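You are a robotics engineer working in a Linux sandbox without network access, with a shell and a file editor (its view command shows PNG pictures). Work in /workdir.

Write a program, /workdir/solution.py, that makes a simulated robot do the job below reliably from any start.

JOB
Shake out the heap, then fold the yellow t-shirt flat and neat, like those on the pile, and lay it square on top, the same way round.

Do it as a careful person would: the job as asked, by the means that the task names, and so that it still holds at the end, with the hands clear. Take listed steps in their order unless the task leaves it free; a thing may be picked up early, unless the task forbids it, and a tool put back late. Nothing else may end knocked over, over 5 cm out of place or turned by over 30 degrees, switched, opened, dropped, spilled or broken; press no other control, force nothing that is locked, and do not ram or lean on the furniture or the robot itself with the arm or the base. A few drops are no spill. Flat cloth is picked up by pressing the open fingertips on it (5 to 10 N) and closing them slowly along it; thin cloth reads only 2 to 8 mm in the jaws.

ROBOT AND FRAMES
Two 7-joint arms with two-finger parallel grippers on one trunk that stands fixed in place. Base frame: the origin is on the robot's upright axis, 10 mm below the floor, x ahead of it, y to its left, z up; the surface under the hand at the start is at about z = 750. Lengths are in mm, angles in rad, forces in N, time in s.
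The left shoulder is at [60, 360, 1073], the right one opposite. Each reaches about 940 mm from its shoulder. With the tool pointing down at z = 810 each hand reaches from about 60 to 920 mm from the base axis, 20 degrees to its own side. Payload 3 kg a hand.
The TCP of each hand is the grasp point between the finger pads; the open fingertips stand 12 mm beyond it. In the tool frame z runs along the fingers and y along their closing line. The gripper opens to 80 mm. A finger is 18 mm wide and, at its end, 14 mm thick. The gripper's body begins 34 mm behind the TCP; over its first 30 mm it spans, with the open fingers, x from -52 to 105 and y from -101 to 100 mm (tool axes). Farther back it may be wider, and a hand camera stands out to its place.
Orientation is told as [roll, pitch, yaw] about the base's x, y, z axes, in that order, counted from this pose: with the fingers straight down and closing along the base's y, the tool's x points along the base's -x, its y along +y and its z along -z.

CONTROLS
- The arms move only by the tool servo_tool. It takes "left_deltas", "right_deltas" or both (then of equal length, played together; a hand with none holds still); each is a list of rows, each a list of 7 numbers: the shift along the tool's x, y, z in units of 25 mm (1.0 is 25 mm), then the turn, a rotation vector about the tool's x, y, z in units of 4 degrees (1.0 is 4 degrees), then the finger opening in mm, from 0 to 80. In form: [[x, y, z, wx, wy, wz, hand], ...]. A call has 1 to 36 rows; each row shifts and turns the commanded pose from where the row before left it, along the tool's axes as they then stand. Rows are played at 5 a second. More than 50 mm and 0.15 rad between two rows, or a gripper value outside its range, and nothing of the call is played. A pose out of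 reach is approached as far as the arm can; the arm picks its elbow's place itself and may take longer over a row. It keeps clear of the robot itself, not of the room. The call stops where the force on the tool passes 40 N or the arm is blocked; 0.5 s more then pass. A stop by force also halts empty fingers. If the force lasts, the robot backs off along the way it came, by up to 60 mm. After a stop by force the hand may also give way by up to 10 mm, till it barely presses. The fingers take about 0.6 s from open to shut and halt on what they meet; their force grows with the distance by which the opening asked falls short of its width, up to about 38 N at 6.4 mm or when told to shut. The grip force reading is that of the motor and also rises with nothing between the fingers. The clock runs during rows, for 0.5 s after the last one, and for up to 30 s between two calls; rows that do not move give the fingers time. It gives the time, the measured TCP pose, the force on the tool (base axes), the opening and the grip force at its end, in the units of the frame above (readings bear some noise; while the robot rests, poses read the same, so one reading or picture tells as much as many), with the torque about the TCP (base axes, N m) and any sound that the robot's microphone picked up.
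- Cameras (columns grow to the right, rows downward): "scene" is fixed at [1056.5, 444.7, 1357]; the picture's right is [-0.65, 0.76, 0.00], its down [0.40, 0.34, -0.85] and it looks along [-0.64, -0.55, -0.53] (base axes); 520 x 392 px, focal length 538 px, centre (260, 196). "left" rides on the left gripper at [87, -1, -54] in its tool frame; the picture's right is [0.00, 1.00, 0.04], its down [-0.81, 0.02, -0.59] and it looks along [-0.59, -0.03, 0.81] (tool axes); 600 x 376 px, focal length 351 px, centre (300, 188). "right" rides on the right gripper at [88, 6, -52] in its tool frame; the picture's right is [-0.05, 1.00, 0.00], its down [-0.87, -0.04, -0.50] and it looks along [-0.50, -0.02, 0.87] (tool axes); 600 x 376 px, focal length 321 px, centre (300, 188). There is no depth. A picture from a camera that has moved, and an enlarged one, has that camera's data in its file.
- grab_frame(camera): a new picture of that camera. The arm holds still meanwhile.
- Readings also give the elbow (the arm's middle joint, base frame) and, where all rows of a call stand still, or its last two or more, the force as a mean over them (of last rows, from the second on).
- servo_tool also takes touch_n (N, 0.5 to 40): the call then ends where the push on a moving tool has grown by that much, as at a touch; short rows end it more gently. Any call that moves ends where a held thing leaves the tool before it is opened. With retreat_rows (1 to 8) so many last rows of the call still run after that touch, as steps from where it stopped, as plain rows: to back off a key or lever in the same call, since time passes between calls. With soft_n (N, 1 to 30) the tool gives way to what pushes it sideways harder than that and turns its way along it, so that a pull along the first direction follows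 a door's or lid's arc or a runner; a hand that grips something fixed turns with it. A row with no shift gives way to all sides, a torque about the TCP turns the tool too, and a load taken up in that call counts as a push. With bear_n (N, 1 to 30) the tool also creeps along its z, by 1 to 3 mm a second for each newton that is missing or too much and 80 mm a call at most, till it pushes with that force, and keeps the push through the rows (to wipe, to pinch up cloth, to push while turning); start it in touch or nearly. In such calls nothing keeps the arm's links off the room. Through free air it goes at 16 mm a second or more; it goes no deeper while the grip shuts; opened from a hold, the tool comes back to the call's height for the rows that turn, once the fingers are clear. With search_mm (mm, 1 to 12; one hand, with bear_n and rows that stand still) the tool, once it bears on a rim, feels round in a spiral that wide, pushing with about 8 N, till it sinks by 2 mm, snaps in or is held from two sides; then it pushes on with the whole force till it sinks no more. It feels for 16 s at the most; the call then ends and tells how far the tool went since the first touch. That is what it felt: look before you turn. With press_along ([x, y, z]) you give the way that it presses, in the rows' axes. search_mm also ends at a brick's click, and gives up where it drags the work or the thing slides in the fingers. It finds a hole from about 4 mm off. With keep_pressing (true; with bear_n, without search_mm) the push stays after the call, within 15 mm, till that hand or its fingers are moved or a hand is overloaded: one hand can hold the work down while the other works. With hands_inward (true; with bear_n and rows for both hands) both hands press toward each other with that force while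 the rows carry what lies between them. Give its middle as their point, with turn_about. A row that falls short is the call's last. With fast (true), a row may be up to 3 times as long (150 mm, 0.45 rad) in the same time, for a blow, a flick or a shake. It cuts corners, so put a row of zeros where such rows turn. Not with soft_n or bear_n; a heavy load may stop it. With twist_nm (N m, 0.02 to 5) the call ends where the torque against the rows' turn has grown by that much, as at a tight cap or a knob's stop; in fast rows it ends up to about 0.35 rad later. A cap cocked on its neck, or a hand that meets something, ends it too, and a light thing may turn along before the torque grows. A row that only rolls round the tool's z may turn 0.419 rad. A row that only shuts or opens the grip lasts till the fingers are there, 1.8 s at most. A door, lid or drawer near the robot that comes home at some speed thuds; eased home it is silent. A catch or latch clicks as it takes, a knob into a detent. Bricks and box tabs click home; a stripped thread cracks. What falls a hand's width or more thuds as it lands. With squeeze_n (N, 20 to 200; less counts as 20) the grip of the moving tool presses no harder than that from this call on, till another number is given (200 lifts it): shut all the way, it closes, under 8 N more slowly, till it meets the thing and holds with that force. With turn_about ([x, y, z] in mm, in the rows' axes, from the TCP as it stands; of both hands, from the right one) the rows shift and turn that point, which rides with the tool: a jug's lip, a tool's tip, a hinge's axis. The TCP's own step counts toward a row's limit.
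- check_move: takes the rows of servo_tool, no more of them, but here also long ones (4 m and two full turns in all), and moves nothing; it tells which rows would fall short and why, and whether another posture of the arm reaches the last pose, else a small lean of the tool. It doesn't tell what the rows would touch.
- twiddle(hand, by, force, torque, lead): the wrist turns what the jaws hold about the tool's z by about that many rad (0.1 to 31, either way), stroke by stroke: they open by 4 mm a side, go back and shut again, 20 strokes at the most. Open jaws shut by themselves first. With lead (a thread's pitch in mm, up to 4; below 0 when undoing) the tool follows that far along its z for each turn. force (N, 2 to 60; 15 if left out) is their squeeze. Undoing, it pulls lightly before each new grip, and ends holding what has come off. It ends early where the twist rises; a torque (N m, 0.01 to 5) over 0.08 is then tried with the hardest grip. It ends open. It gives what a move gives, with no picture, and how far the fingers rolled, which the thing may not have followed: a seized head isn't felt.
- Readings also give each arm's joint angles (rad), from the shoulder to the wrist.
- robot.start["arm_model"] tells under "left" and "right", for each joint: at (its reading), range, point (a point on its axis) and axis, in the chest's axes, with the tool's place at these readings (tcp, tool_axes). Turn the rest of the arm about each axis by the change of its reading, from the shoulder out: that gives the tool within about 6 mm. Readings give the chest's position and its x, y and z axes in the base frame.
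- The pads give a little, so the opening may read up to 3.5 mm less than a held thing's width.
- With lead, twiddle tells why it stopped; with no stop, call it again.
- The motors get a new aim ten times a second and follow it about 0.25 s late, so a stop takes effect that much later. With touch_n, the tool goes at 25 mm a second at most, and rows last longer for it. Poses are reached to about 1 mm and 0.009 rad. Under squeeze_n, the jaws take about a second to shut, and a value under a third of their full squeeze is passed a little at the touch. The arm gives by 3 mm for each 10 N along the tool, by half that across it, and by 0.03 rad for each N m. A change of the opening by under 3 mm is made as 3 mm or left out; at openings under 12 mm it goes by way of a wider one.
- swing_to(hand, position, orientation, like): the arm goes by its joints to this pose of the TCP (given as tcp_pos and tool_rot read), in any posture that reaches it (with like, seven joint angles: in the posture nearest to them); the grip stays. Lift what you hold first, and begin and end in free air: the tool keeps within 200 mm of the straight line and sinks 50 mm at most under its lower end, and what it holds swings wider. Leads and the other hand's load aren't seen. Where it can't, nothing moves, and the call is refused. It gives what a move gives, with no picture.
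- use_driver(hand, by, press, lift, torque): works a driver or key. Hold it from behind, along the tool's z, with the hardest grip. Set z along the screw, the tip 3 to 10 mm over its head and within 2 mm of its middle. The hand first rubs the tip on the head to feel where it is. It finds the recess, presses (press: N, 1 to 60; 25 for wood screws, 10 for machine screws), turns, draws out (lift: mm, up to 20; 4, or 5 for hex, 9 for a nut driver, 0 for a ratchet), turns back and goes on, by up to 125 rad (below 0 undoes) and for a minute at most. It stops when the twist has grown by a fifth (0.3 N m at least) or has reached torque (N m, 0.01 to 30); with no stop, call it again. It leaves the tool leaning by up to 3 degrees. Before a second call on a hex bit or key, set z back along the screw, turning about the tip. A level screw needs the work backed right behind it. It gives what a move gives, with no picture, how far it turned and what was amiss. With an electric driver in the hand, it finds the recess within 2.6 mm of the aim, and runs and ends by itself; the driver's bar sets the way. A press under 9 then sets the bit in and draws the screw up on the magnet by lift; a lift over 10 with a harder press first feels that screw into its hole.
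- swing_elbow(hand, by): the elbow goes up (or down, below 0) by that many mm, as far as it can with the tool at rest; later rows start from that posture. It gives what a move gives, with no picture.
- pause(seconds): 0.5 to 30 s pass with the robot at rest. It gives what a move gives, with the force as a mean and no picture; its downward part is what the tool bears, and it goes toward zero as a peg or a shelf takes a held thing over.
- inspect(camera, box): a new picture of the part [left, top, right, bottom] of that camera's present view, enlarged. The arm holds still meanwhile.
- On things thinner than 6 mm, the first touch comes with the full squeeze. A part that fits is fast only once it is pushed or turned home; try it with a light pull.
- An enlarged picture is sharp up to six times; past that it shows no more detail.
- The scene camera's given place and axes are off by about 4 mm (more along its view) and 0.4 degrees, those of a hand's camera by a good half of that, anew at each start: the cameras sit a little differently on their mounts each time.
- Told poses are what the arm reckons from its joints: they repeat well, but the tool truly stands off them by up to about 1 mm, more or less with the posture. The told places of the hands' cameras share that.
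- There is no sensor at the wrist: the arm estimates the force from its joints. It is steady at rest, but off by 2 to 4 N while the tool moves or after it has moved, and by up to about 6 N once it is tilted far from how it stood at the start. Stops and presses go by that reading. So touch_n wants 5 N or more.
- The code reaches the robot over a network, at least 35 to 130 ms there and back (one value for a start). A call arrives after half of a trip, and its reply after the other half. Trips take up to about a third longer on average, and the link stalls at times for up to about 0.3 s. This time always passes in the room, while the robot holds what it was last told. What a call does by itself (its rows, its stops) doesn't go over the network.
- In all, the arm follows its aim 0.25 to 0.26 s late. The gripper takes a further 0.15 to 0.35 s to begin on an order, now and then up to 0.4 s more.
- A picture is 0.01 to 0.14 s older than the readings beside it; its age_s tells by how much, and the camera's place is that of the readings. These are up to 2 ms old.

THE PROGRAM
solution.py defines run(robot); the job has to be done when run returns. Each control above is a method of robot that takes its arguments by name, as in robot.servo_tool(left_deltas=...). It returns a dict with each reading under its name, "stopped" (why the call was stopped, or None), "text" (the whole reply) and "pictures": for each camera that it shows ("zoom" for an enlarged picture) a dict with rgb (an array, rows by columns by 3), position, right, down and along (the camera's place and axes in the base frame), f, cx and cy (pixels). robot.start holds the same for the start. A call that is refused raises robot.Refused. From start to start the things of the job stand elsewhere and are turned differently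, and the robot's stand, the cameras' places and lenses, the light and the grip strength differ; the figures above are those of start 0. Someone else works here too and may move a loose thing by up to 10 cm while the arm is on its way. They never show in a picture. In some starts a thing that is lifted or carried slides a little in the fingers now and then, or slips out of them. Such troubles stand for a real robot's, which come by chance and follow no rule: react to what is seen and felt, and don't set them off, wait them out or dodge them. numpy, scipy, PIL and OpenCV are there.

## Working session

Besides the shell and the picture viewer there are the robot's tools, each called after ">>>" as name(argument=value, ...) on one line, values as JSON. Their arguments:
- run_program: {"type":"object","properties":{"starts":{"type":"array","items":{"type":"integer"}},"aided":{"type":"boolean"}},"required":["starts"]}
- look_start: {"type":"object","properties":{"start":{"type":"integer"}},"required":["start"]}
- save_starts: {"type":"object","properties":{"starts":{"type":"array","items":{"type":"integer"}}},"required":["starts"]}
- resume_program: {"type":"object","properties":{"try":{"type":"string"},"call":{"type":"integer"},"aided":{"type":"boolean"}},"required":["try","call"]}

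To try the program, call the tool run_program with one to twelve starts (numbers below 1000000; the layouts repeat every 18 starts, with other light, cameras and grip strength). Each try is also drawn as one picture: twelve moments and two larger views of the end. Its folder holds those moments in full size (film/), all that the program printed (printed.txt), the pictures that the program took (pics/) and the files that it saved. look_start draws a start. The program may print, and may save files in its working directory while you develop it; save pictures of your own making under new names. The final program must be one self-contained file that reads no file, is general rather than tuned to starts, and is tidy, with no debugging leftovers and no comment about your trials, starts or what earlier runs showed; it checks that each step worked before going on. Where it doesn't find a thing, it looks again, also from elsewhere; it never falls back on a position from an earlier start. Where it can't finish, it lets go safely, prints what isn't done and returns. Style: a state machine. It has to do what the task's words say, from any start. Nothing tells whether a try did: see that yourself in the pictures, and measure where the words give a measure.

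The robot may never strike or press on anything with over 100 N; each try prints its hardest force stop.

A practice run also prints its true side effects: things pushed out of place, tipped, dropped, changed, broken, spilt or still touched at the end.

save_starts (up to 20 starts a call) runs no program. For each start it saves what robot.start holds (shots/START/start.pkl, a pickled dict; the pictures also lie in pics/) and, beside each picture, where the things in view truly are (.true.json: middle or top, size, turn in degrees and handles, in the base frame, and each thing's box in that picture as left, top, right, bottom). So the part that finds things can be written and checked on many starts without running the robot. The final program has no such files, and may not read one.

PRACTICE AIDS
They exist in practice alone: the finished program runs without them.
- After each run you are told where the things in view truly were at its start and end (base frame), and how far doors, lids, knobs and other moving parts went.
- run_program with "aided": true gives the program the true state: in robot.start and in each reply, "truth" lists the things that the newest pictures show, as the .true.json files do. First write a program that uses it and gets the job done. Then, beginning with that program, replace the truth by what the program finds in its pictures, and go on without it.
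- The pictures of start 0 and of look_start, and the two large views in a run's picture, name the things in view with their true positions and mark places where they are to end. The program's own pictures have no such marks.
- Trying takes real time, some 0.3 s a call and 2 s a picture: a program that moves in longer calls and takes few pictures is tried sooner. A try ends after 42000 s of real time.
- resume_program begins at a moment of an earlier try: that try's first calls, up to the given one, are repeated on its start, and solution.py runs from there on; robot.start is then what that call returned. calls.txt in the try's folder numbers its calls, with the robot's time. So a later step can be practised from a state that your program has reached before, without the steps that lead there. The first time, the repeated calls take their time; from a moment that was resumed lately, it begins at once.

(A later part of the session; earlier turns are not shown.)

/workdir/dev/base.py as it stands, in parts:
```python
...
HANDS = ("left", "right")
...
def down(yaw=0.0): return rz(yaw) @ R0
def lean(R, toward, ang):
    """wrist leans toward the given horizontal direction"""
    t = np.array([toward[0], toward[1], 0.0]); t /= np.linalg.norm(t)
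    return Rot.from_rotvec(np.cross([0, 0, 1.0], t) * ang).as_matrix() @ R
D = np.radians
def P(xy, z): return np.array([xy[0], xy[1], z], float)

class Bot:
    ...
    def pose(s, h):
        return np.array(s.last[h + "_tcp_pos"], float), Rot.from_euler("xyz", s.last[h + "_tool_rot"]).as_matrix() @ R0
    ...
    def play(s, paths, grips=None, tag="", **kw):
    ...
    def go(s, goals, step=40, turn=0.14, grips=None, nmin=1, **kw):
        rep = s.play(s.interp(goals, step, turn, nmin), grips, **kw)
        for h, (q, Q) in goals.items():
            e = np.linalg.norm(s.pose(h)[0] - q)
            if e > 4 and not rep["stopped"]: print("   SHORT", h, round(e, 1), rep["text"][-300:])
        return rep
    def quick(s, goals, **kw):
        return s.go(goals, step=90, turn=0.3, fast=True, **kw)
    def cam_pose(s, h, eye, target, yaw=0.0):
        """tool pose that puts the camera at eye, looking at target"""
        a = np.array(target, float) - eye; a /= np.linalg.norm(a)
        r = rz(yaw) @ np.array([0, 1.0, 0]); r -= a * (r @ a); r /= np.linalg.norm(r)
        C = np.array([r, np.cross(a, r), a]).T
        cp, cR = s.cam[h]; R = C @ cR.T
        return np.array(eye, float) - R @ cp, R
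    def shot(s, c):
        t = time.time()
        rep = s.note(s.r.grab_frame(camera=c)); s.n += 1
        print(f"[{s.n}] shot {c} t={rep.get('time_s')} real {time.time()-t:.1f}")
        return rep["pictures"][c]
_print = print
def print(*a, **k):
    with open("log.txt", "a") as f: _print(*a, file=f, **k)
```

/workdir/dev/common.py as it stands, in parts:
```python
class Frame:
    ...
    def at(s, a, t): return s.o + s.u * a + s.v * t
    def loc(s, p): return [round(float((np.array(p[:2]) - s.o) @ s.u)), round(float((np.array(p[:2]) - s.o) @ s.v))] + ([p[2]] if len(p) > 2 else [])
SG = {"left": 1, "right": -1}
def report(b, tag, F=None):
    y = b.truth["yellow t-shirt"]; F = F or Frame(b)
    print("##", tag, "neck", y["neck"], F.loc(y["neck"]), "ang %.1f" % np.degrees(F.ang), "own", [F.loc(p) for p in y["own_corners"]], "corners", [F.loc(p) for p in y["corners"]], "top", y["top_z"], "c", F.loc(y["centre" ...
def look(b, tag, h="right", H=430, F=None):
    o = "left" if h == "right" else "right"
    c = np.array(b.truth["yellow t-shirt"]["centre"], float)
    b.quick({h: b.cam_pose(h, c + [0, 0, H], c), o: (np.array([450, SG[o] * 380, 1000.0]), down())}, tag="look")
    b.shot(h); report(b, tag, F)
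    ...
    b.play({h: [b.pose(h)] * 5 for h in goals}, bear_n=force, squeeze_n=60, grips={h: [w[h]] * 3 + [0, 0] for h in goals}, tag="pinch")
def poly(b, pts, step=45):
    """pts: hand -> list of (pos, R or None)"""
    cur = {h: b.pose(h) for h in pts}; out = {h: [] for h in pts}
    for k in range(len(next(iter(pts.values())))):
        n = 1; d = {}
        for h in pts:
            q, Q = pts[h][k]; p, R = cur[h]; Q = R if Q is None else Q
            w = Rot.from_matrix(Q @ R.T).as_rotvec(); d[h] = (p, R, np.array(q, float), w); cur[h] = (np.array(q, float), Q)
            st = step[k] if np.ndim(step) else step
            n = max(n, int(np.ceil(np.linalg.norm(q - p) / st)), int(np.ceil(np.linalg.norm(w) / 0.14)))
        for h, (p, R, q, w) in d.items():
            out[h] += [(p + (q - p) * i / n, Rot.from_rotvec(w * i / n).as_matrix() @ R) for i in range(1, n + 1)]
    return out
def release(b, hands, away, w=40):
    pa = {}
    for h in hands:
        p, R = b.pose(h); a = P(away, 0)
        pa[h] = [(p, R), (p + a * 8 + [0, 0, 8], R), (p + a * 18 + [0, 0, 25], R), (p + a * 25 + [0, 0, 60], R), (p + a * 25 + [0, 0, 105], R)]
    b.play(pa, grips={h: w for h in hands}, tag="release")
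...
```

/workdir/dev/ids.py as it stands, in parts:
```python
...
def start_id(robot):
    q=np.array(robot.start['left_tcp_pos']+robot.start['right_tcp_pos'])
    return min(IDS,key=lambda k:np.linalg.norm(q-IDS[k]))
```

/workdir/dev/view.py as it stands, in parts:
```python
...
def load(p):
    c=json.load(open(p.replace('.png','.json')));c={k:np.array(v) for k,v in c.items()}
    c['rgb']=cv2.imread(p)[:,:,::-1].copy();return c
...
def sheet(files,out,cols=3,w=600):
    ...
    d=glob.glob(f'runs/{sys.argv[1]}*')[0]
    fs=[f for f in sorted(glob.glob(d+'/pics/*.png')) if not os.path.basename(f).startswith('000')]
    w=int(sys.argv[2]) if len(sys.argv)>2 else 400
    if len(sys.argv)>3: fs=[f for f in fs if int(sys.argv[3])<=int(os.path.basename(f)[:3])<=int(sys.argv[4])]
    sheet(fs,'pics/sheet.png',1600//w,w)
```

```bash
cd /workdir; cat runs/007_start11/log.txt | cut -c1-260; for s in 29 47 65 83 101; do echo == $s; grep -E 'pinch|stop=[^N]|SHORT|flipped' runs/007_start$s/log.txt | cut -c1-230; done
cat > dev/multi.py <<'E'
import sys;sys.path.insert(0,'dev')
from view import *
# usage: multi.py RUN width idx... (indices among program pictures, in order)
ds=sorted(glob.glob(f'runs/{sys.argv[1]}_*'),key=lambda d:int(''.join(c for c in d.split('start')[1].split('_')[0] if c.isdigit())))
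idx=[int(a) for a in sys.argv[3:]];w=int(sys.argv[2]);ims=[]
for d in ds:
    fs=[f for f in sorted(glob.glob(d+'/pics/*.png')) if not os.path.basename(f).startswith('000')]
    for i in idx:
        try: im=cv2.imread(fs[i]);n=os.path.basename(fs[i])[:-4]
        except IndexError: im=np.zeros((376,600,3),'uint8');n=''
        if im.shape[1]!=600: im=cv2.resize(im,(600,376))
        cv2.putText(im,d.split('start')[1]+' '+n,(4,24),0,.8,(0,0,255),2);ims.append(im)
cols=len(idx)*max(1,1600//(w*len(idx)))
sheet(ims,'pics/sheet.png',cols,w)
E
python3 dev/multi.py 007 400 2 3 5 6
```

```text
[1] above rows 6 t=1.9 real 1.3 stop=None | l [687.7, 81.4, 787.5] F[0.6, -0.9, -1.8] o44.0 g0.0 | r [669.6, -133.8, 788.0] F[1.1, 1.5, 0.2] o44.0 g0.0
[2] down rows 2 t=2.9 real 4.2 stop=None | l [687.7, 81.8, 758.1] F[-0.2, -1.9, 2.4] o44.0 g0.0 | r [671.5, -133.6, 758.2] F[1.0, 0.8, 0.7] o44.0 g0.0
[3] pinch rows 5 t=5.4 real 28.9 stop=None | l [687.9, 81.0, 757.7] F[0.4, -1.6, 5.4] o3.2 g40.4 | r [671.3, -133.5, 757.1] F[-0.2, 1.1, 7.8] o3.5 g41.0
[4] lift rows 10 t=8.1 real 27.5 stop=None | l [530.8, 94.4, 1139.7] F[0.1, -1.0, -1.1] o3.2 g41.0 | r [511.8, -120.5, 1139.1] F[0.5, -1.2, -1.1] o3.5 g41.1
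[5] shake rows 5 t=10.4 real 19.0 stop=None | l [530.3, 93.7, 1132.4] F[1.1, -1.0, -0.5] o3.2 g41.4 | r [513.1, -121.2, 1133.7] F[0.5, 0.5, -1.1] o3.5 g41.3
[6] shot scene t=None real 1.1
## hang neck [519.0, -10.0, 811.0] [167, 3, 811.0] ang -4.6 own [[177, -118, 1130.0], [179, 119, 1125.0], [200, 178, 872.0], [192, -178, 871.0]] corners [[209, 179, 879.0], [148, 156, 857.0], [151, -158, 858.0], [201, -180, 878.0]] top 1138.0 c [167, 1, 970.0]
[7] lay rows 21 t=15.4 real 46.9 stop=None | l [345.0, 109.1, 765.6] F[0.2, 0.0, -0.4] o3.2 g40.5 | r [328.9, -105.7, 765.7] F[1.9, 0.3, 1.2] o3.5 g41.0
[8] shot scene t=None real 1.0
[9] shot left t=None real 1.1
[10] release rows 5 t=18.2 real 17.7 stop=None | l [321.2, 111.6, 871.0] F[0.3, -0.5, -0.3] o40.2 g0.1 | r [305.1, -102.8, 870.4] F[-0.2, 0.3, 0.7] o40.5 g0.1
[11] look rows 6 t=20.0 real 1.3 stop=None | r [511.4, -5.5, 1082.9] F[0.7, -1.0, -0.8] o40.5 g0.1 | l [450.5, 379.6, 1000.0] F[1.0, 0.1, -1.0] o40.2 g0.0
[12] shot right t=None real 0.7
## flipped neck [636.0, -19.0, 745.0] [0, 0, 745.0] ang -3.8 own [[337, -125, 752.0], [337, 125, 760.0], [75, 208, 747.0], [75, -207, 748.0]] corners [[75, 208, 747.0], [337, 125, 760.0], [337, -125, 752.0], [75, -207, 748.0]] top 765.0 c [161, 0, 746.0] {'lie
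[13] above rows 5 t=22.5 real 1.7 stop=None | l [553.0, 171.4, 787.7] F[0.4, 0.3, 0.1] o40.2 g0.1 | r [318.5, 125.4, 789.4] F[2.2, 0.1, 0.6] o40.5 g0.0
[14] down rows 3 t=23.6 real 5.6 stop=None | l [553.6, 171.6, 758.1] F[0.3, 0.0, 2.3] o40.2 g0.1 | r [320.1, 124.1, 757.5] F[-0.7, 0.1, 5.9] o40.5 g0.2
[15] pinch rows 5 t=30.0 real 69.6 stop=None | l [553.6, 171.3, 757.8] F[-0.2, -0.9, 8.5] o3.8 g14.5 | r [320.2, 124.6, 757.5] F[1.0, -1.3, 6.9] o2.4 g40.8
[16] fold rows 10 t=33.3 real 33.8 stop=None | l [537.8, -51.0, 768.0] F[0.3, -0.2, 0.4] o3.8 g14.5 | r [312.6, 26.1, 767.6] F[0.9, 1.4, -0.4] o2.4 g41.0
[17] shot scene t=None real 1.0
[18] shot right t=None real 0.9
## held neck [634.0, -1.0, 745.0] [3, 18, 745.0] ang -3.8 own [[339, -107, 751.0], [336, 24, 771.0], [77, -31, 752.0], [78, -190, 748.0]] corners [[-9, 58, 755.0], [343, 68, 753.0], [339, -107, 751.0], [78, -190, 748.0]] top 779.0 c [164, -21, 749.0] {'lies_op
[19] release rows 5 t=35.4 real 9.9 stop=None | l [536.2, -75.1, 871.9] F[0.8, 0.5, -1.2] o39.7 g0.1 | r [310.8, 0.9, 871.9] F[0.4, 0.8, -1.4] o40.5 g0.0
[20] look rows 6 t=37.9 real 1.7 stop=stopped in row 4 (right hand): the force on the tool passed its limit at 48 N (the readings are from after the stop) (hand on the other arm); the commanded pose is now the measured one | r [372.4, -6.5, 940.4] F[-1.0, 1.4,
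[21] shot right t=None real 0.6
## side1 neck [634.0, -1.0, 745.0] [3, 18, 745.0] ang -3.8 own [[339, -107, 751.0], [342, 3, 760.0], [92, -62, 775.0], [78, -190, 748.0]] corners [[-9, 58, 754.0], [344, 70, 746.0], [339, -107, 751.0], [78, -190, 748.0]] top 777.0 c [164, -21, 748.0] {'lies_op
== 29
[3] pinch rows 5 t=9.1 real 78.6 stop=None | l [397.1, 104.6, 757.7] F[1.3, -0.3, 7.0] o2.8 g44.4 | r [379.2, -110.4, 757.5] F[-0.1, 0.5, 6.6] o3.6 g9.3
## flipped neck [725.0, -27.0, 748.0] [0, 0, 748.0] ang -4.2 own [[339, -132, 746.0], [337, 132, 749.0], [71, 202, 754.0], [70, -206, 750.0]] corners [[71, 202, 754.0], [337, 132, 749.0], [339, -132, 746.0], [70, -206, 750.0]] top
[15] pinch rows 5 t=35.6 real 60.9 stop=None | l [644.4, 163.4, 757.8] F[-2.2, 2.1, 7.0] o4.0 g12.6 | r [422.2, 118.6, 758.0] F[-1.2, -0.6, 6.7] o3.8 g15.3
[20] look rows 6 t=42.3 real 0.5 stop=stopped in row 1 (left hand): the arm was blocked (arm near the other arm); the commanded pose is now the measured one | r [412.5, -5.8, 873.8] F[-0.5, -0.1, 0.2] o39.8 g0.0 | l [625.7, -82.5,
== 47
[3] pinch rows 5 t=5.4 real 29.2 stop=None | l [695.3, 79.7, 757.8] F[0.4, -1.3, 8.3] o2.5 g40.4 | r [677.8, -134.0, 757.5] F[-1.7, -0.5, 6.8] o2.5 g41.3
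## flipped neck [640.0, -31.0, 746.0] [0, 0, 746.0] ang -5.4 own [[325, -123, 763.0], [334, 123, 759.0], [101, 186, 746.0], [151, -80, 744.0]] corners [[64, 158, 748.0], [340, 124, 750.0], [331, -121, 755.0], [8, -69, 747.0]] top 
[15] pinch rows 5 t=24.8 real 17.0 stop=None | l [564.4, 166.1, 757.6] F[0.0, -1.7, 6.0] o1.9 g41.1 | r [328.8, 127.9, 757.9] F[0.0, -0.2, 6.8] o2.3 g41.2
[20] look rows 6 t=33.4 real 2.0 stop=stopped in row 4 (left hand): the force on the tool passed its limit at 49 N (the readings are from after the stop); the commanded pose is now the measured one | r [374.6, -16.0, 939.6] F[-1.0
== 65
[3] pinch rows 5 t=6.2 real 35.9 stop=None | l [387.7, 104.7, 757.6] F[-1.3, -1.2, 8.6] o2.4 g27.1 | r [369.6, -110.0, 757.8] F[-2.1, -2.7, 7.0] o2.4 g26.8
## flipped neck [701.0, -29.0, 751.0] [0, 0, 751.0] ang -5.0 own [[326, -133, 746.0], [323, 133, 751.0], [87, 174, 744.0], [80, -180, 744.0]] corners [[47, 160, 757.0], [323, 133, 751.0], [326, -133, 746.0], [49, -170, 754.0]] top
[15] pinch rows 5 t=31.7 real 59.2 stop=None | l [621.9, 148.6, 758.6] F[-1.8, -2.0, 7.0] o3.6 g26.4 | r [387.6, 108.9, 757.9] F[-0.8, -3.8, 7.2] o3.9 g9.8
[20] look rows 6 t=38.1 real 1.2 stop=stopped in row 1 (left hand): the arm was blocked (arm near the other arm); the commanded pose is now the measured one | r [377.3, 11.2, 874.1] F[-1.4, -1.0, 0.8] o39.9 g0.1 | l [602.4, -67.1,
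== 83
[3] pinch rows 5 t=10.7 real 71.5 stop=None | l [673.9, 83.2, 757.9] F[0.3, -0.8, 7.0] o3.8 g11.7 | r [656.5, -131.2, 758.3] F[-3.5, 1.7, 7.4] o3.8 g10.1
## flipped neck [626.0, -13.0, 745.0] [0, 0, 745.0] ang -2.6 own [[279, -128, 755.0], [275, 128, 752.0], [73, 203, 750.0], [76, -204, 749.0]] corners [[81, 211, 749.0], [303, 130, 757.0], [307, -130, 750.0], [84, -211, 747.0]] top
[13] above rows 6 t=29.0 real 1.7 stop=stopped in row 6 (right hand): the arm was blocked; the commanded pose is now the measured one | l [520.2, 222.4, 835.5] F[-0.4, -0.2, 2.0] o39.7 g0.0 | r [363.5, 95.2, 852.8] F[-1.9, 0.5, 0.
   SHORT right 4.1  joints allow a turn about the tool's z of: [3.142, -4.014]
[15] pinch rows 5 t=37.4 real 53.1 stop=None | l [539.6, 178.4, 757.7] F[-0.7, -0.8, 7.4] o4.1 g12.5 | r [319.5, 130.1, 759.6] F[-0.9, 1.1, 6.5] o3.0 g42.1
[20] look rows 6 t=44.8 real 3.8 stop=stopped in row 2 (right hand): the force on the tool passed its limit at 46 N (the readings are from after the stop) (hand on the other arm); the commanded pose is now the measured one | r [32
== 101
[3] pinch rows 5 t=5.8 real 26.8 stop=None | l [690.7, 80.5, 757.6] F[-0.3, -1.0, 7.2] o3.4 g36.5 | r [673.4, -133.0, 757.3] F[-2.6, 0.1, 6.8] o3.7 g37.2
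## flipped neck [632.0, -16.0, 745.0] [0, 0, 745.0] ang -3.7 own [[295, -123, 760.0], [283, 123, 755.0], [68, 175, 746.0], [67, -114, 744.0]] corners [[73, 188, 751.0], [304, 125, 754.0], [308, -134, 754.0], [66, -125, 751.0]] top
[13] above rows 5 t=24.4 real 1.3 stop=stopped in row 5 (right hand): the arm was blocked; the commanded pose is now the measured one | l [533.5, 205.0, 820.2] F[0.3, 0.1, -0.2] o40.3 g0.2 | r [348.5, 104.2, 833.3] F[-0.5, 0.2, 0.
[15] pinch rows 5 t=27.7 real 11.8 stop=stopped in row 4 (right hand): the force on the tool passed its limit at 40 N (the readings are from after the stop); the commanded pose is now the measured one | l [549.3, 173.7, 758.0] F[-
[20] look rows 6 t=37.8 real 2.6 stop=stopped in row 4 (right hand): the force on the tool passed its limit at 56 N (the readings are from after the stop) (hand on the other arm); the commanded pose is now the measured one | r [37
```

View /workdir/pics/sheet.png

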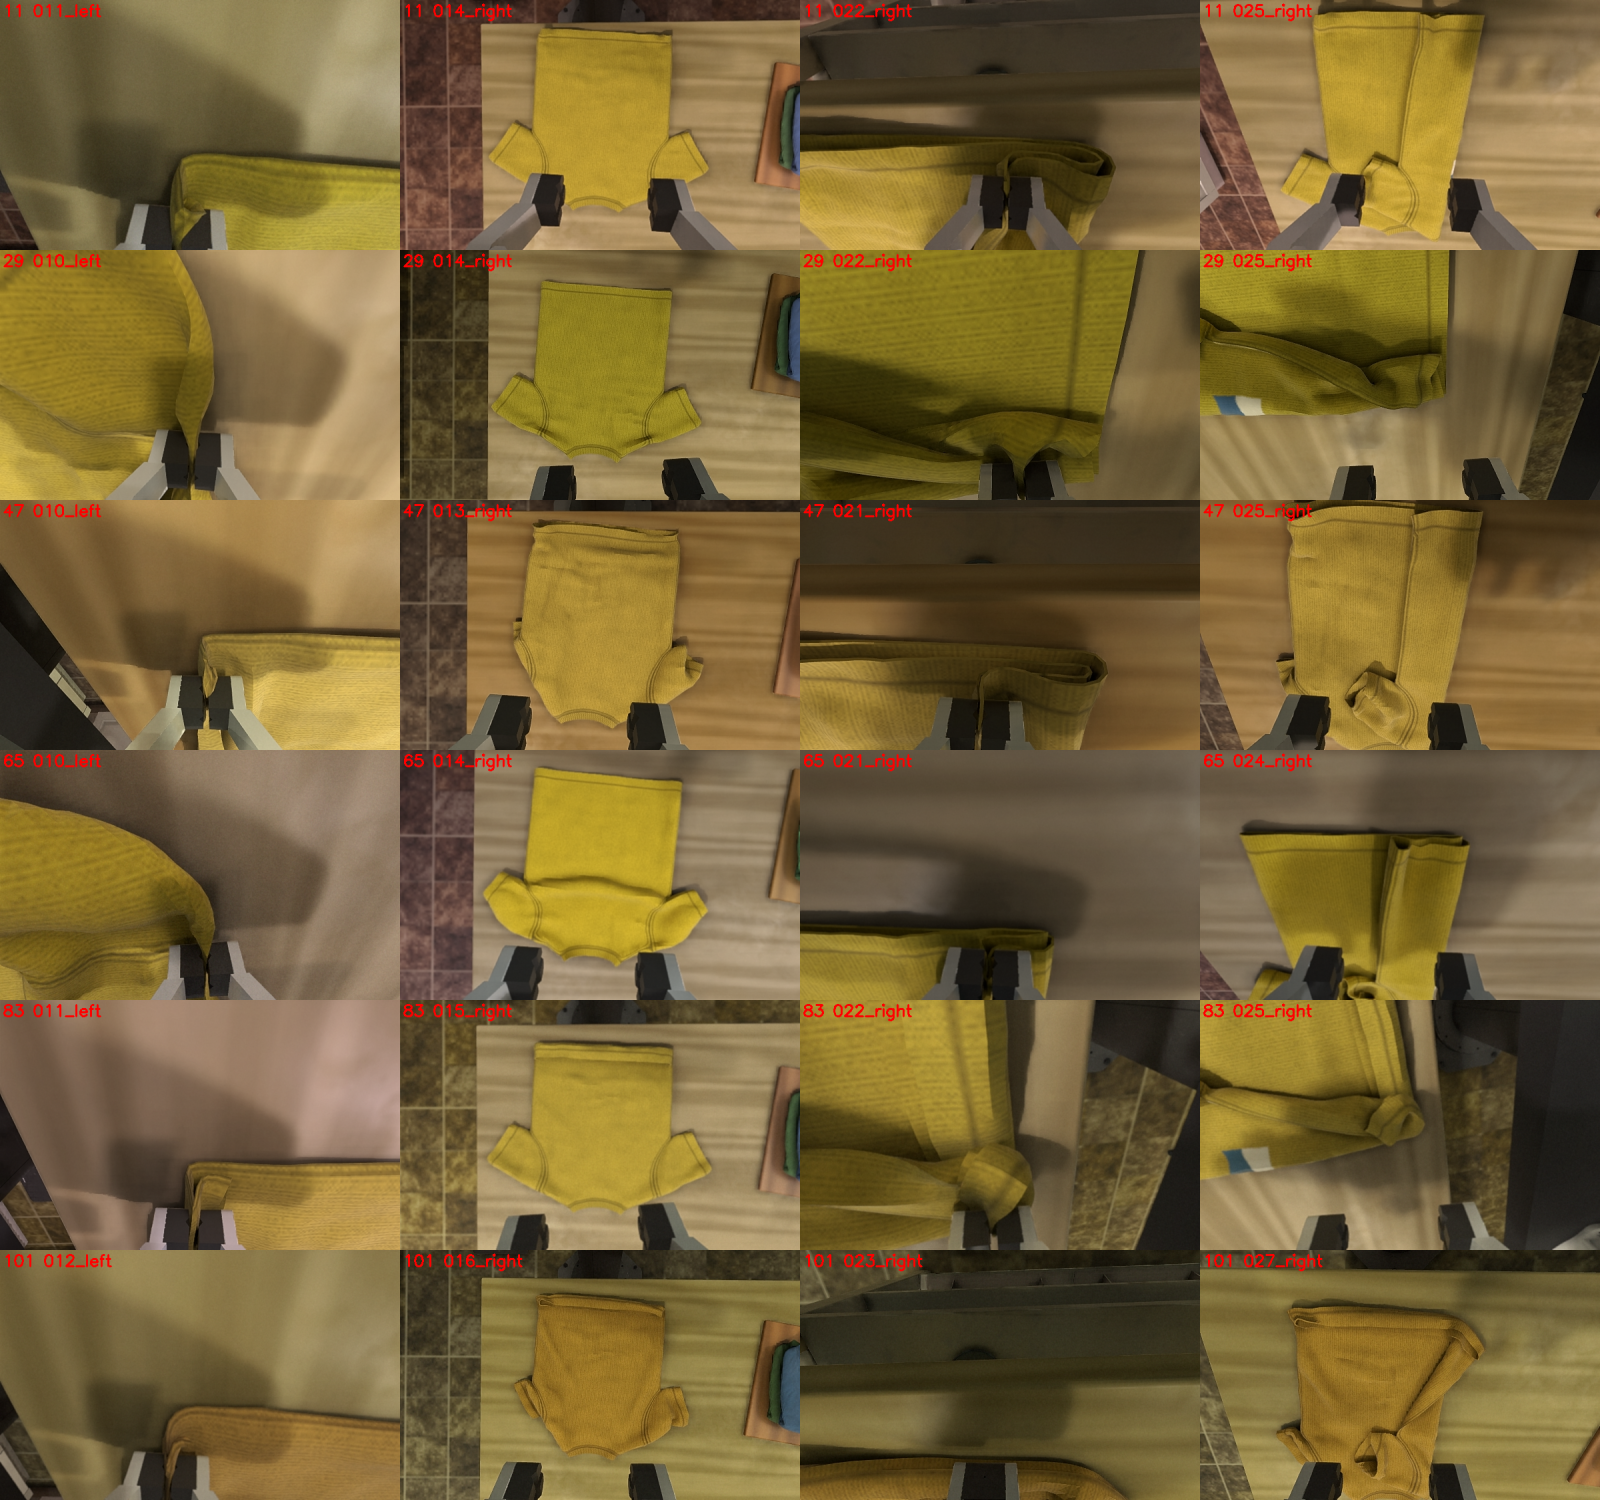

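```bash
cd /workdir; for s in 11 29 47 65 83 101; do grep -E '## hang' runs/007_start$s/log.txt | cut -c1-160; done; python3 dev/multi.py 007 400 0 1; python3 -c "
import pickle,numpy as np
np.set_printoptions(suppress=True,precision=3)
for s in range(18):
    d=pickle.load(open(f'shots/{s}/start.pkl','rb'))
    print(s,*[(np.diag([-1,1,-1])@(np.array(d['pictures'][h]['position'])-d[h+'_tcp_pos'])).round(0).tolist()+[round(np.degrees(np.arcsin(d['pictures'][h]['along'][0])))] for h in ('left','right')])
"
```

```text
## hang neck [519.0, -10.0, 811.0] [167, 3, 811.0] ang -4.6 own [[177, -118, 1130.0], [179, 119, 1125.0], [200, 178, 872.0], [192, -178, 871.0]] corners [[209, 
## hang neck [486.0, -10.0, 1121.0] [134, 1, 1121.0] ang -4.6 own [[185, -134, 834.0], [179, 130, 834.0], [165, 200, 1090.0], [125, -175, 1081.0]] corners [[186
## hang neck [537.0, -26.0, 805.0] [186, -11, 805.0] ang -4.6 own [[170, -124, 1127.0], [174, 123, 1129.0], [193, 166, 856.0], [173, -170, 861.0]] corners [[203
## hang neck [491.0, -13.0, 1129.0] [140, -2, 1129.0] ang -4.6 own [[186, -129, 823.0], [196, 127, 828.0], [205, 185, 1076.0], [223, -176, 1080.0]] corners [[21
## hang neck [523.0, -11.0, 819.0] [171, 3, 819.0] ang -4.5 own [[184, -130, 1112.0], [183, 129, 1112.0], [193, 159, 873.0], [189, -150, 871.0]] corners [[203, 
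## hang neck [540.0, -2.0, 814.0] [188, 13, 814.0] ang -4.5 own [[177, -118, 1128.0], [179, 127, 1123.0], [184, 156, 868.0], [166, -130, 857.0]] corners [[195, 
0 [86.0, -0.0, -55.0, 36] [87.0, 5.0, -52.0, 30]
1 [88.0, 3.0, -52.0, 35] [83.0, 5.0, -49.0, 29]
2 [88.0, 3.0, -49.0, 35] [86.0, -3.0, -51.0, 30]
3 [88.0, 1.0, -53.0, 37] [88.0, -5.0, -50.0, 30]
4 [89.0, 1.0, -48.0, 30] [92.0, -5.0, -52.0, 32]
5 [89.0, -4.0, -52.0, 38] [93.0, -1.0, -54.0, 33]
6 [93.0, -0.0, -53.0, 37] [83.0, 5.0, -52.0, 31]
7 [83.0, 2.0, -50.0, 30] [88.0, -2.0, -52.0, 30]
8 [89.0, -4.0, -48.0, 32] [82.0, -2.0, -49.0, 36]
9 [91.0, -5.0, -51.0, 32] [91.0, 2.0, -51.0, 29]
10 [87.0, -4.0, -54.0, 30] [88.0, -3.0, -49.0, 37]
11 [83.0, -1.0, -49.0, 33] [85.0, -1.0, -52.0, 37]
12 [85.0, 0.0, -49.0, 37] [91.0, -1.0, -55.0, 38]
13 [94.0, 6.0, -54.0, 32] [90.0, -2.0, -50.0, 32]
14 [87.0, -6.0, -51.0, 31] [89.0, 1.0, -50.0, 39]
15 [91.0, 3.0, -53.0, 35] [83.0, -5.0, -53.0, 31]
16 [84.0, -3.0, -51.0, 38] [90.0, -6.0, -49.0, 35]
17 [91.0, 4.0, -50.0, 31] [88.0, -6.0, -51.0, 38]
```

View /workdir/pics/sheet.png

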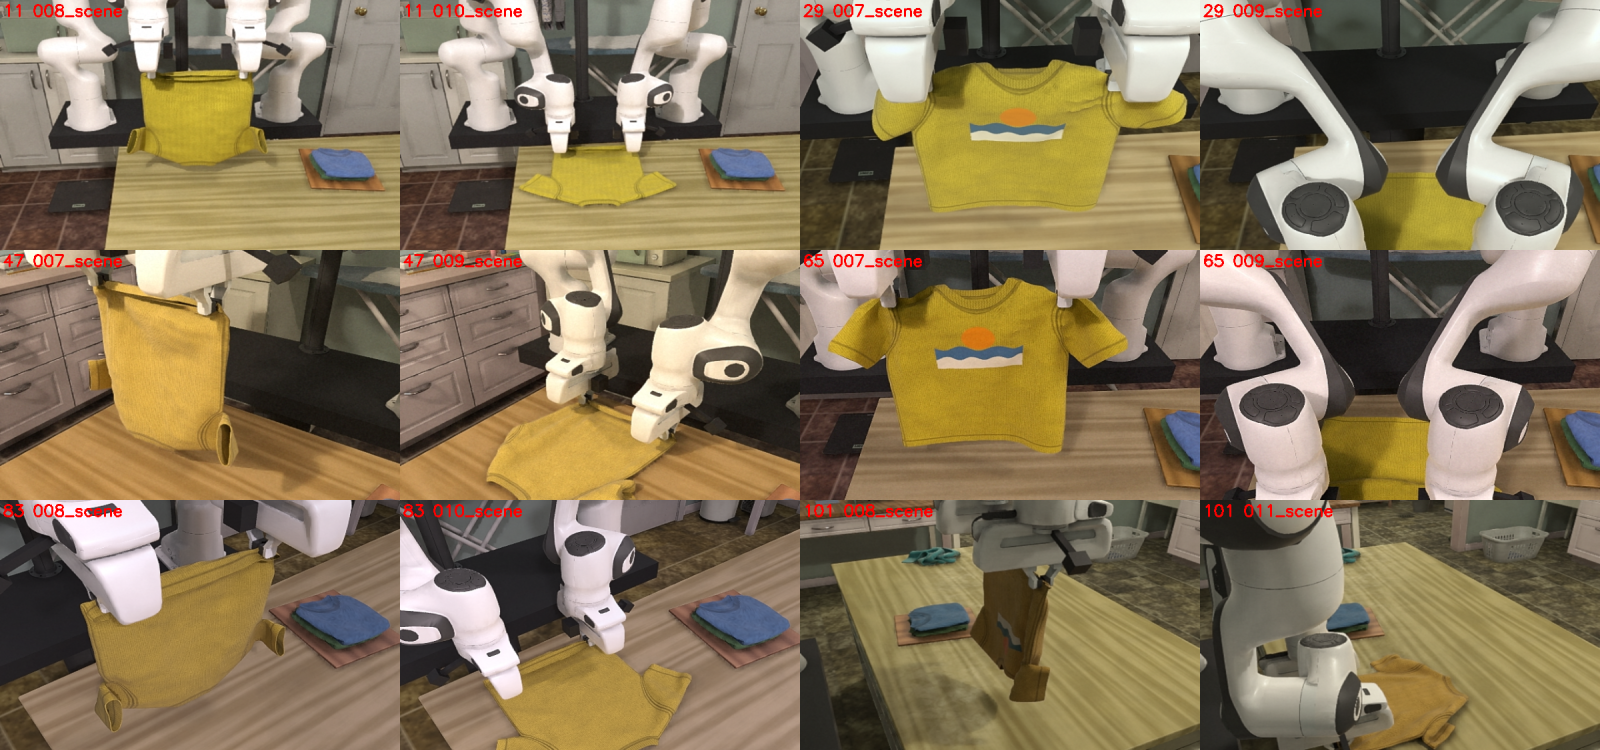

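```bash
cd /workdir; python3 - <<'E'
s=open('dev/common.py').read()
s=s[:s.index('def look(')]+s[s.index('def poly('):s.index('def release(')]
s+='''
def unit(v): v = np.array(v, float); return v / np.linalg.norm(v)
def out_lane(b, hands=HANDS):
    g = {}
    for h in hands:
        p, R = b.pose(h); g[h] = (np.array([p[0], SG[h] * max(SG[h] * p[1], 230), max(p[2], b.zt + 170)]), R)
    b.quick(g, tag="out")
def look(b, tag, h="right", H=400, F=None, c=None):
    o = "left" if h == "right" else "right"
    c = np.array(b.truth["yellow t-shirt"]["centre"], float) if c is None else c
    out_lane(b)
    b.quick({h: b.cam_pose(h, c + [0, 0, H], c + [20, 0, 0]), o: (np.array([480, SG[o] * 400, 1000.0]), down(-SG[o] * 0.5))}, grips={h: 80}, tag="look")
    b.shot(h); report(b, tag, F)
def pinch(b, goals, w, force=7, dz=0):
    zt = b.zt
    w = w if isinstance(w, dict) else {h: w for h in goals}
    if len(goals) > 1:
        b.quick({h: (np.array([p[0], SG[h] * max(SG[h] * p[1], 200), zt + 150]), R) for h, (p, R) in goals.items()}, grips=w, tag="lane")
    b.quick({h: (P(p, zt + 70), R) for h, (p, R) in goals.items()}, grips=w, tag="above")
    b.go({h: (P(p, zt + 14.5 + dz), R) for h, (p, R) in goals.items()}, step=20, tag="down")
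    if b.pm == 0:
        b.play({h: [b.pose(h)] * 5 for h in goals}, bear_n=force, squeeze_n=60, grips={h: [w[h]] * 3 + [0, 0] for h in goals}, tag="pinch")
    elif b.pm == 1:
        b.play({h: [b.pose(h)] * 5 for h in goals}, bear_n=force, grips={h: [w[h]] * 3 + [0, 0] for h in goals}, tag="pinch")
def release(b, hands, away, w=36, sweep=30):
    pa = {}
    for h in hands:
        p, R = b.pose(h); a = P(away, 0)
        pa[h] = [(p, R), (p + a * sweep * .5 + [0, 0, 2], R), (p + a * sweep + [0, 0, 5], R), (p + a * (sweep + 12) + [0, 0, 20], R), (p + a * (sweep + 15) + [0, 0, 65], R)]
    b.play(pa, grips={h: w for h in hands}, tag="release")
def flip(b, bite=37, w=44, T=108):
    F = Frame(b); zt = b.zt
    Rr = {h: down(F.ang - SG[h] * D(90)) for h in HANDS}
    s0 = 20 + (T - 108) * .56 + bite - w / 2
    pinch(b, {h: (F.at(s0, SG[h] * T), Rr[h]) for h in HANDS}, w)
    both = lambda lst: {h: [(P(F.at(s, SG[h] * (T + 2)), zt + z), None) for s, z in lst] for h in HANDS}
    b.play(poly(b, both([(130, 390)])), tag="lift")
    b.play(both([(130, 450), (130, 380), (130, 450), (130, 380), (130, 380)]), fast=True, tag="shake")
    lay = [(-50, 350), (-25, 305), (240, 60), (300, 22)]
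    b.play(poly(b, both(lay), [45, 30, 40, 30]), tag="lay")
    release(b, HANDS, F.u)
def side(b, F, sg, bite=22, T=74):
    zt = b.zt; w = bite + 12
    far, near = ("left", "right") if sg > 0 else ("right", "left")
    oc = [F.loc(p) for p in b.truth["yellow t-shirt"]["own_corners"]]
    hc = max(oc[:2], key=lambda p: sg * p[1]); tip = max(oc[2:], key=lambda p: sg * p[1])
    g = {far: (tip[0] + 14, sg * tip[1] - 5 - bite), near: (hc[0] - 18, sg * hc[1] - bite)}   # inner pad
    R = {h: down(F.ang) for h in g}
    pinch(b, {h: (F.at(s, sg * (t + w / 2)), R[h]) for h, (s, t) in g.items()}, w)
    pa = {}
    for h, (s, t) in g.items():
        r = t - T - 2; c = t + w / 2 - r
        pa[h] = [(P(F.at(s, sg * (c + r * np.cos(a))), zt + 16 + 0.8 * r * np.sin(a) + 12 * a / np.pi), R[h]) for a in np.linspace(0, np.pi, 11)[1:]]
    b.play(pa, tag="fold")
    b.shot(far)
    release(b, HANDS, -sg * F.v)
def half(b, F, opt, bite=24, tilt=3):
    zt = b.zt; w = bite + 14; T = 52
    if opt == 1: n = -F.u; s_in = 0 + bite; d = -1
    else: n = F.u; s_in = b.hem - bite; d = 1
    R = {h: lean(lean(down(F.ang - SG[h] * D(90)), SG[h] * F.v, D(20)), n, D(tilt)) for h in HANDS}
    pinch(b, {h: (F.at(s_in + d * w / 2, SG[h] * (T + 4)), R[h]) for h in HANDS}, w, dz=4)
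    r = abs(s_in - b.hem / 2); c = s_in + d * w / 2 - d * r
    pa = {h: [(P(F.at(c + d * r * np.cos(a), SG[h] * (T + 4)), zt + 20 + 0.8 * r * np.sin(a) + 18 * a / np.pi), lean(R[h], -n, D(25) * a / np.pi)) for a in np.linspace(0, np.pi, 14)[1:]] for h in HANDS}
    b.play(pa, tag="half")
    b.shot("left")
    release(b, HANDS, -n)
def carry(b, F, opt, where, bite=35, tilt=8):
    zt = b.zt; w = bite + 20; h = "left"
    y = b.truth["yellow t-shirt"]; neck = np.array(y["neck"][:2])
    cd = F.u if opt == 1 else -F.u
    ctr = neck - cd * 82
    pa_ = D(b.truth["linen board"]["yaw"] + 90); pd = np.array([np.cos(pa_), np.sin(pa_)])
    pc = np.array(b.truth["folded blue t-shirt"]["centre"][:2]); pz = zt + 42
    perp = lambda v: np.array([-v[1], v[0]])
    if where == "open": n, n2, Ln = cd, pd, 168
    elif where == "fold": n, n2, Ln = -cd, -pd, 172
    else: n, n2, Ln = -perp(cd), -perp(pd), 152
    def facing(n, pref):
        a = np.arctan2(n[1], n[0]) + np.pi / 2
        return (a - pref + np.pi / 2) % np.pi - np.pi / 2 + pref
    yaw = facing(n, D(-50))
    turn = np.arctan2(np.cross(P(n if opt == 1 else -n, 0), P(n2, 0))[2], (n if opt == 1 else -n) @ n2)
    b.quick({"right": (np.array([480, -400, 1000.0]), down(0.5))}, tag="park")
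    g = ctr + n * (Ln / 2 - bite + w / 2)
    pinch(b, {h: (g, lean(down(yaw), n, D(tilt)))}, w, dz=6, force=9)
    Lh = Ln - bite
    m = n if opt == 1 else -n
    b.play(poly(b, {h: [(P(g - n * 25, zt + 80), None), (P(g - n * 90, zt + Lh + 90), lean(down(yaw), m, D(35)))]}, 30), tag="lift")
    b.shot("left")
    p = b.pose(h)[0]
    b.quick({"right": b.cam_pose("right", p + [0, -330, 60], p - [0, 0, 70], D(90))}, tag="peek"); b.shot("right"); report(b, "hang", F)
    R2 = lean(down(yaw + turn), n2, D(35))
    e = pc - n2 * Ln / 2
    pts = [(P(e + n2 * 10, pz + Lh + 45), R2)] + [(P(e + n2 * Lh * np.sin(a), pz + 22 + (Lh - 12) * np.cos(a)), None) for a in np.linspace(0.25, np.pi / 2, 8)]
    b.play(poly(b, {h: pts}, 35), tag="place")
    b.shot("left")
    release(b, [h], n2, w=45, sweep=40)
    b.quick({h: b.cam_pose(h, P(pc, pz + 300), P(pc, pz))}, grips={h: 80}, tag="look"); b.shot(h)
    F.o = pc; F.u = -pd; F.v = perp(F.u); report(b, "end", F)
    b.quick({h: b.cam_pose(h, P(pc + [0, -260], pz + 150), P(pc, pz), D(90))}, tag="look"); b.shot(h)
'''
open('dev/common.py','w').write(s)
E
cat > dev/e3.py <<'E'
def run(robot):
    b = Bot(robot)
    k = start_id(robot) // 18
    t0 = time.time()
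    b.zt = b.truth["yellow t-shirt"]["centre"][2] - 2
    b.pm = k % 2
    bite = [16, 22, 28][k % 3]
    opt, where = [(1, "open"), (1, "fold"), (1, "side"), (2, "open"), (2, "fold"), (1, "open")][k // 2]
    flip(b, *[(37, 44, 108), (30, 40, 125)][k // 2 % 2])
    look(b, "flipped")
    F = Frame(b)
    side(b, F, 1, bite)
    look(b, "side1", F=F)
    F.o = np.array(b.truth["yellow t-shirt"]["neck"][:2])
    side(b, F, -1, bite)
    look(b, "side2", F=F)
    F.o = np.array(b.truth["yellow t-shirt"]["neck"][:2])
    b.hem = np.mean([F.loc(p)[0] for p in b.truth["yellow t-shirt"]["own_corners"][:2]])
    half(b, F, opt)
    look(b, "half", F=F, H=300, h="left")
    if "linen board" not in b.truth or "folded blue t-shirt" not in b.truth:
        b.truth["linen board"] = {"yaw": 80}; b.truth["folded blue t-shirt"] = {"centre": [501, 416, 780]}
    carry(b, F, opt, where)
    _print("wall", round(t0) % 10000, round(time.time() - t0))
E
cat dev/base.py dev/ids.py dev/common.py dev/e3.py > solution.py; python3 dev/mock.py 11 29 47 65 83 101 119 137 155 173 191 209; rm -f log.txt
```

```text
11 ok 74.6; 29 ok 74.6; 47 ok 74.6; 65 ok 74.2; 83 ok 74.8; 101 ok 74.8; 119 ok 74.6; 137 ok 75.0; 155 ok 74.6; 173 ok 74.8; 191 ok 74.8; 209 ok 74.6; 
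```

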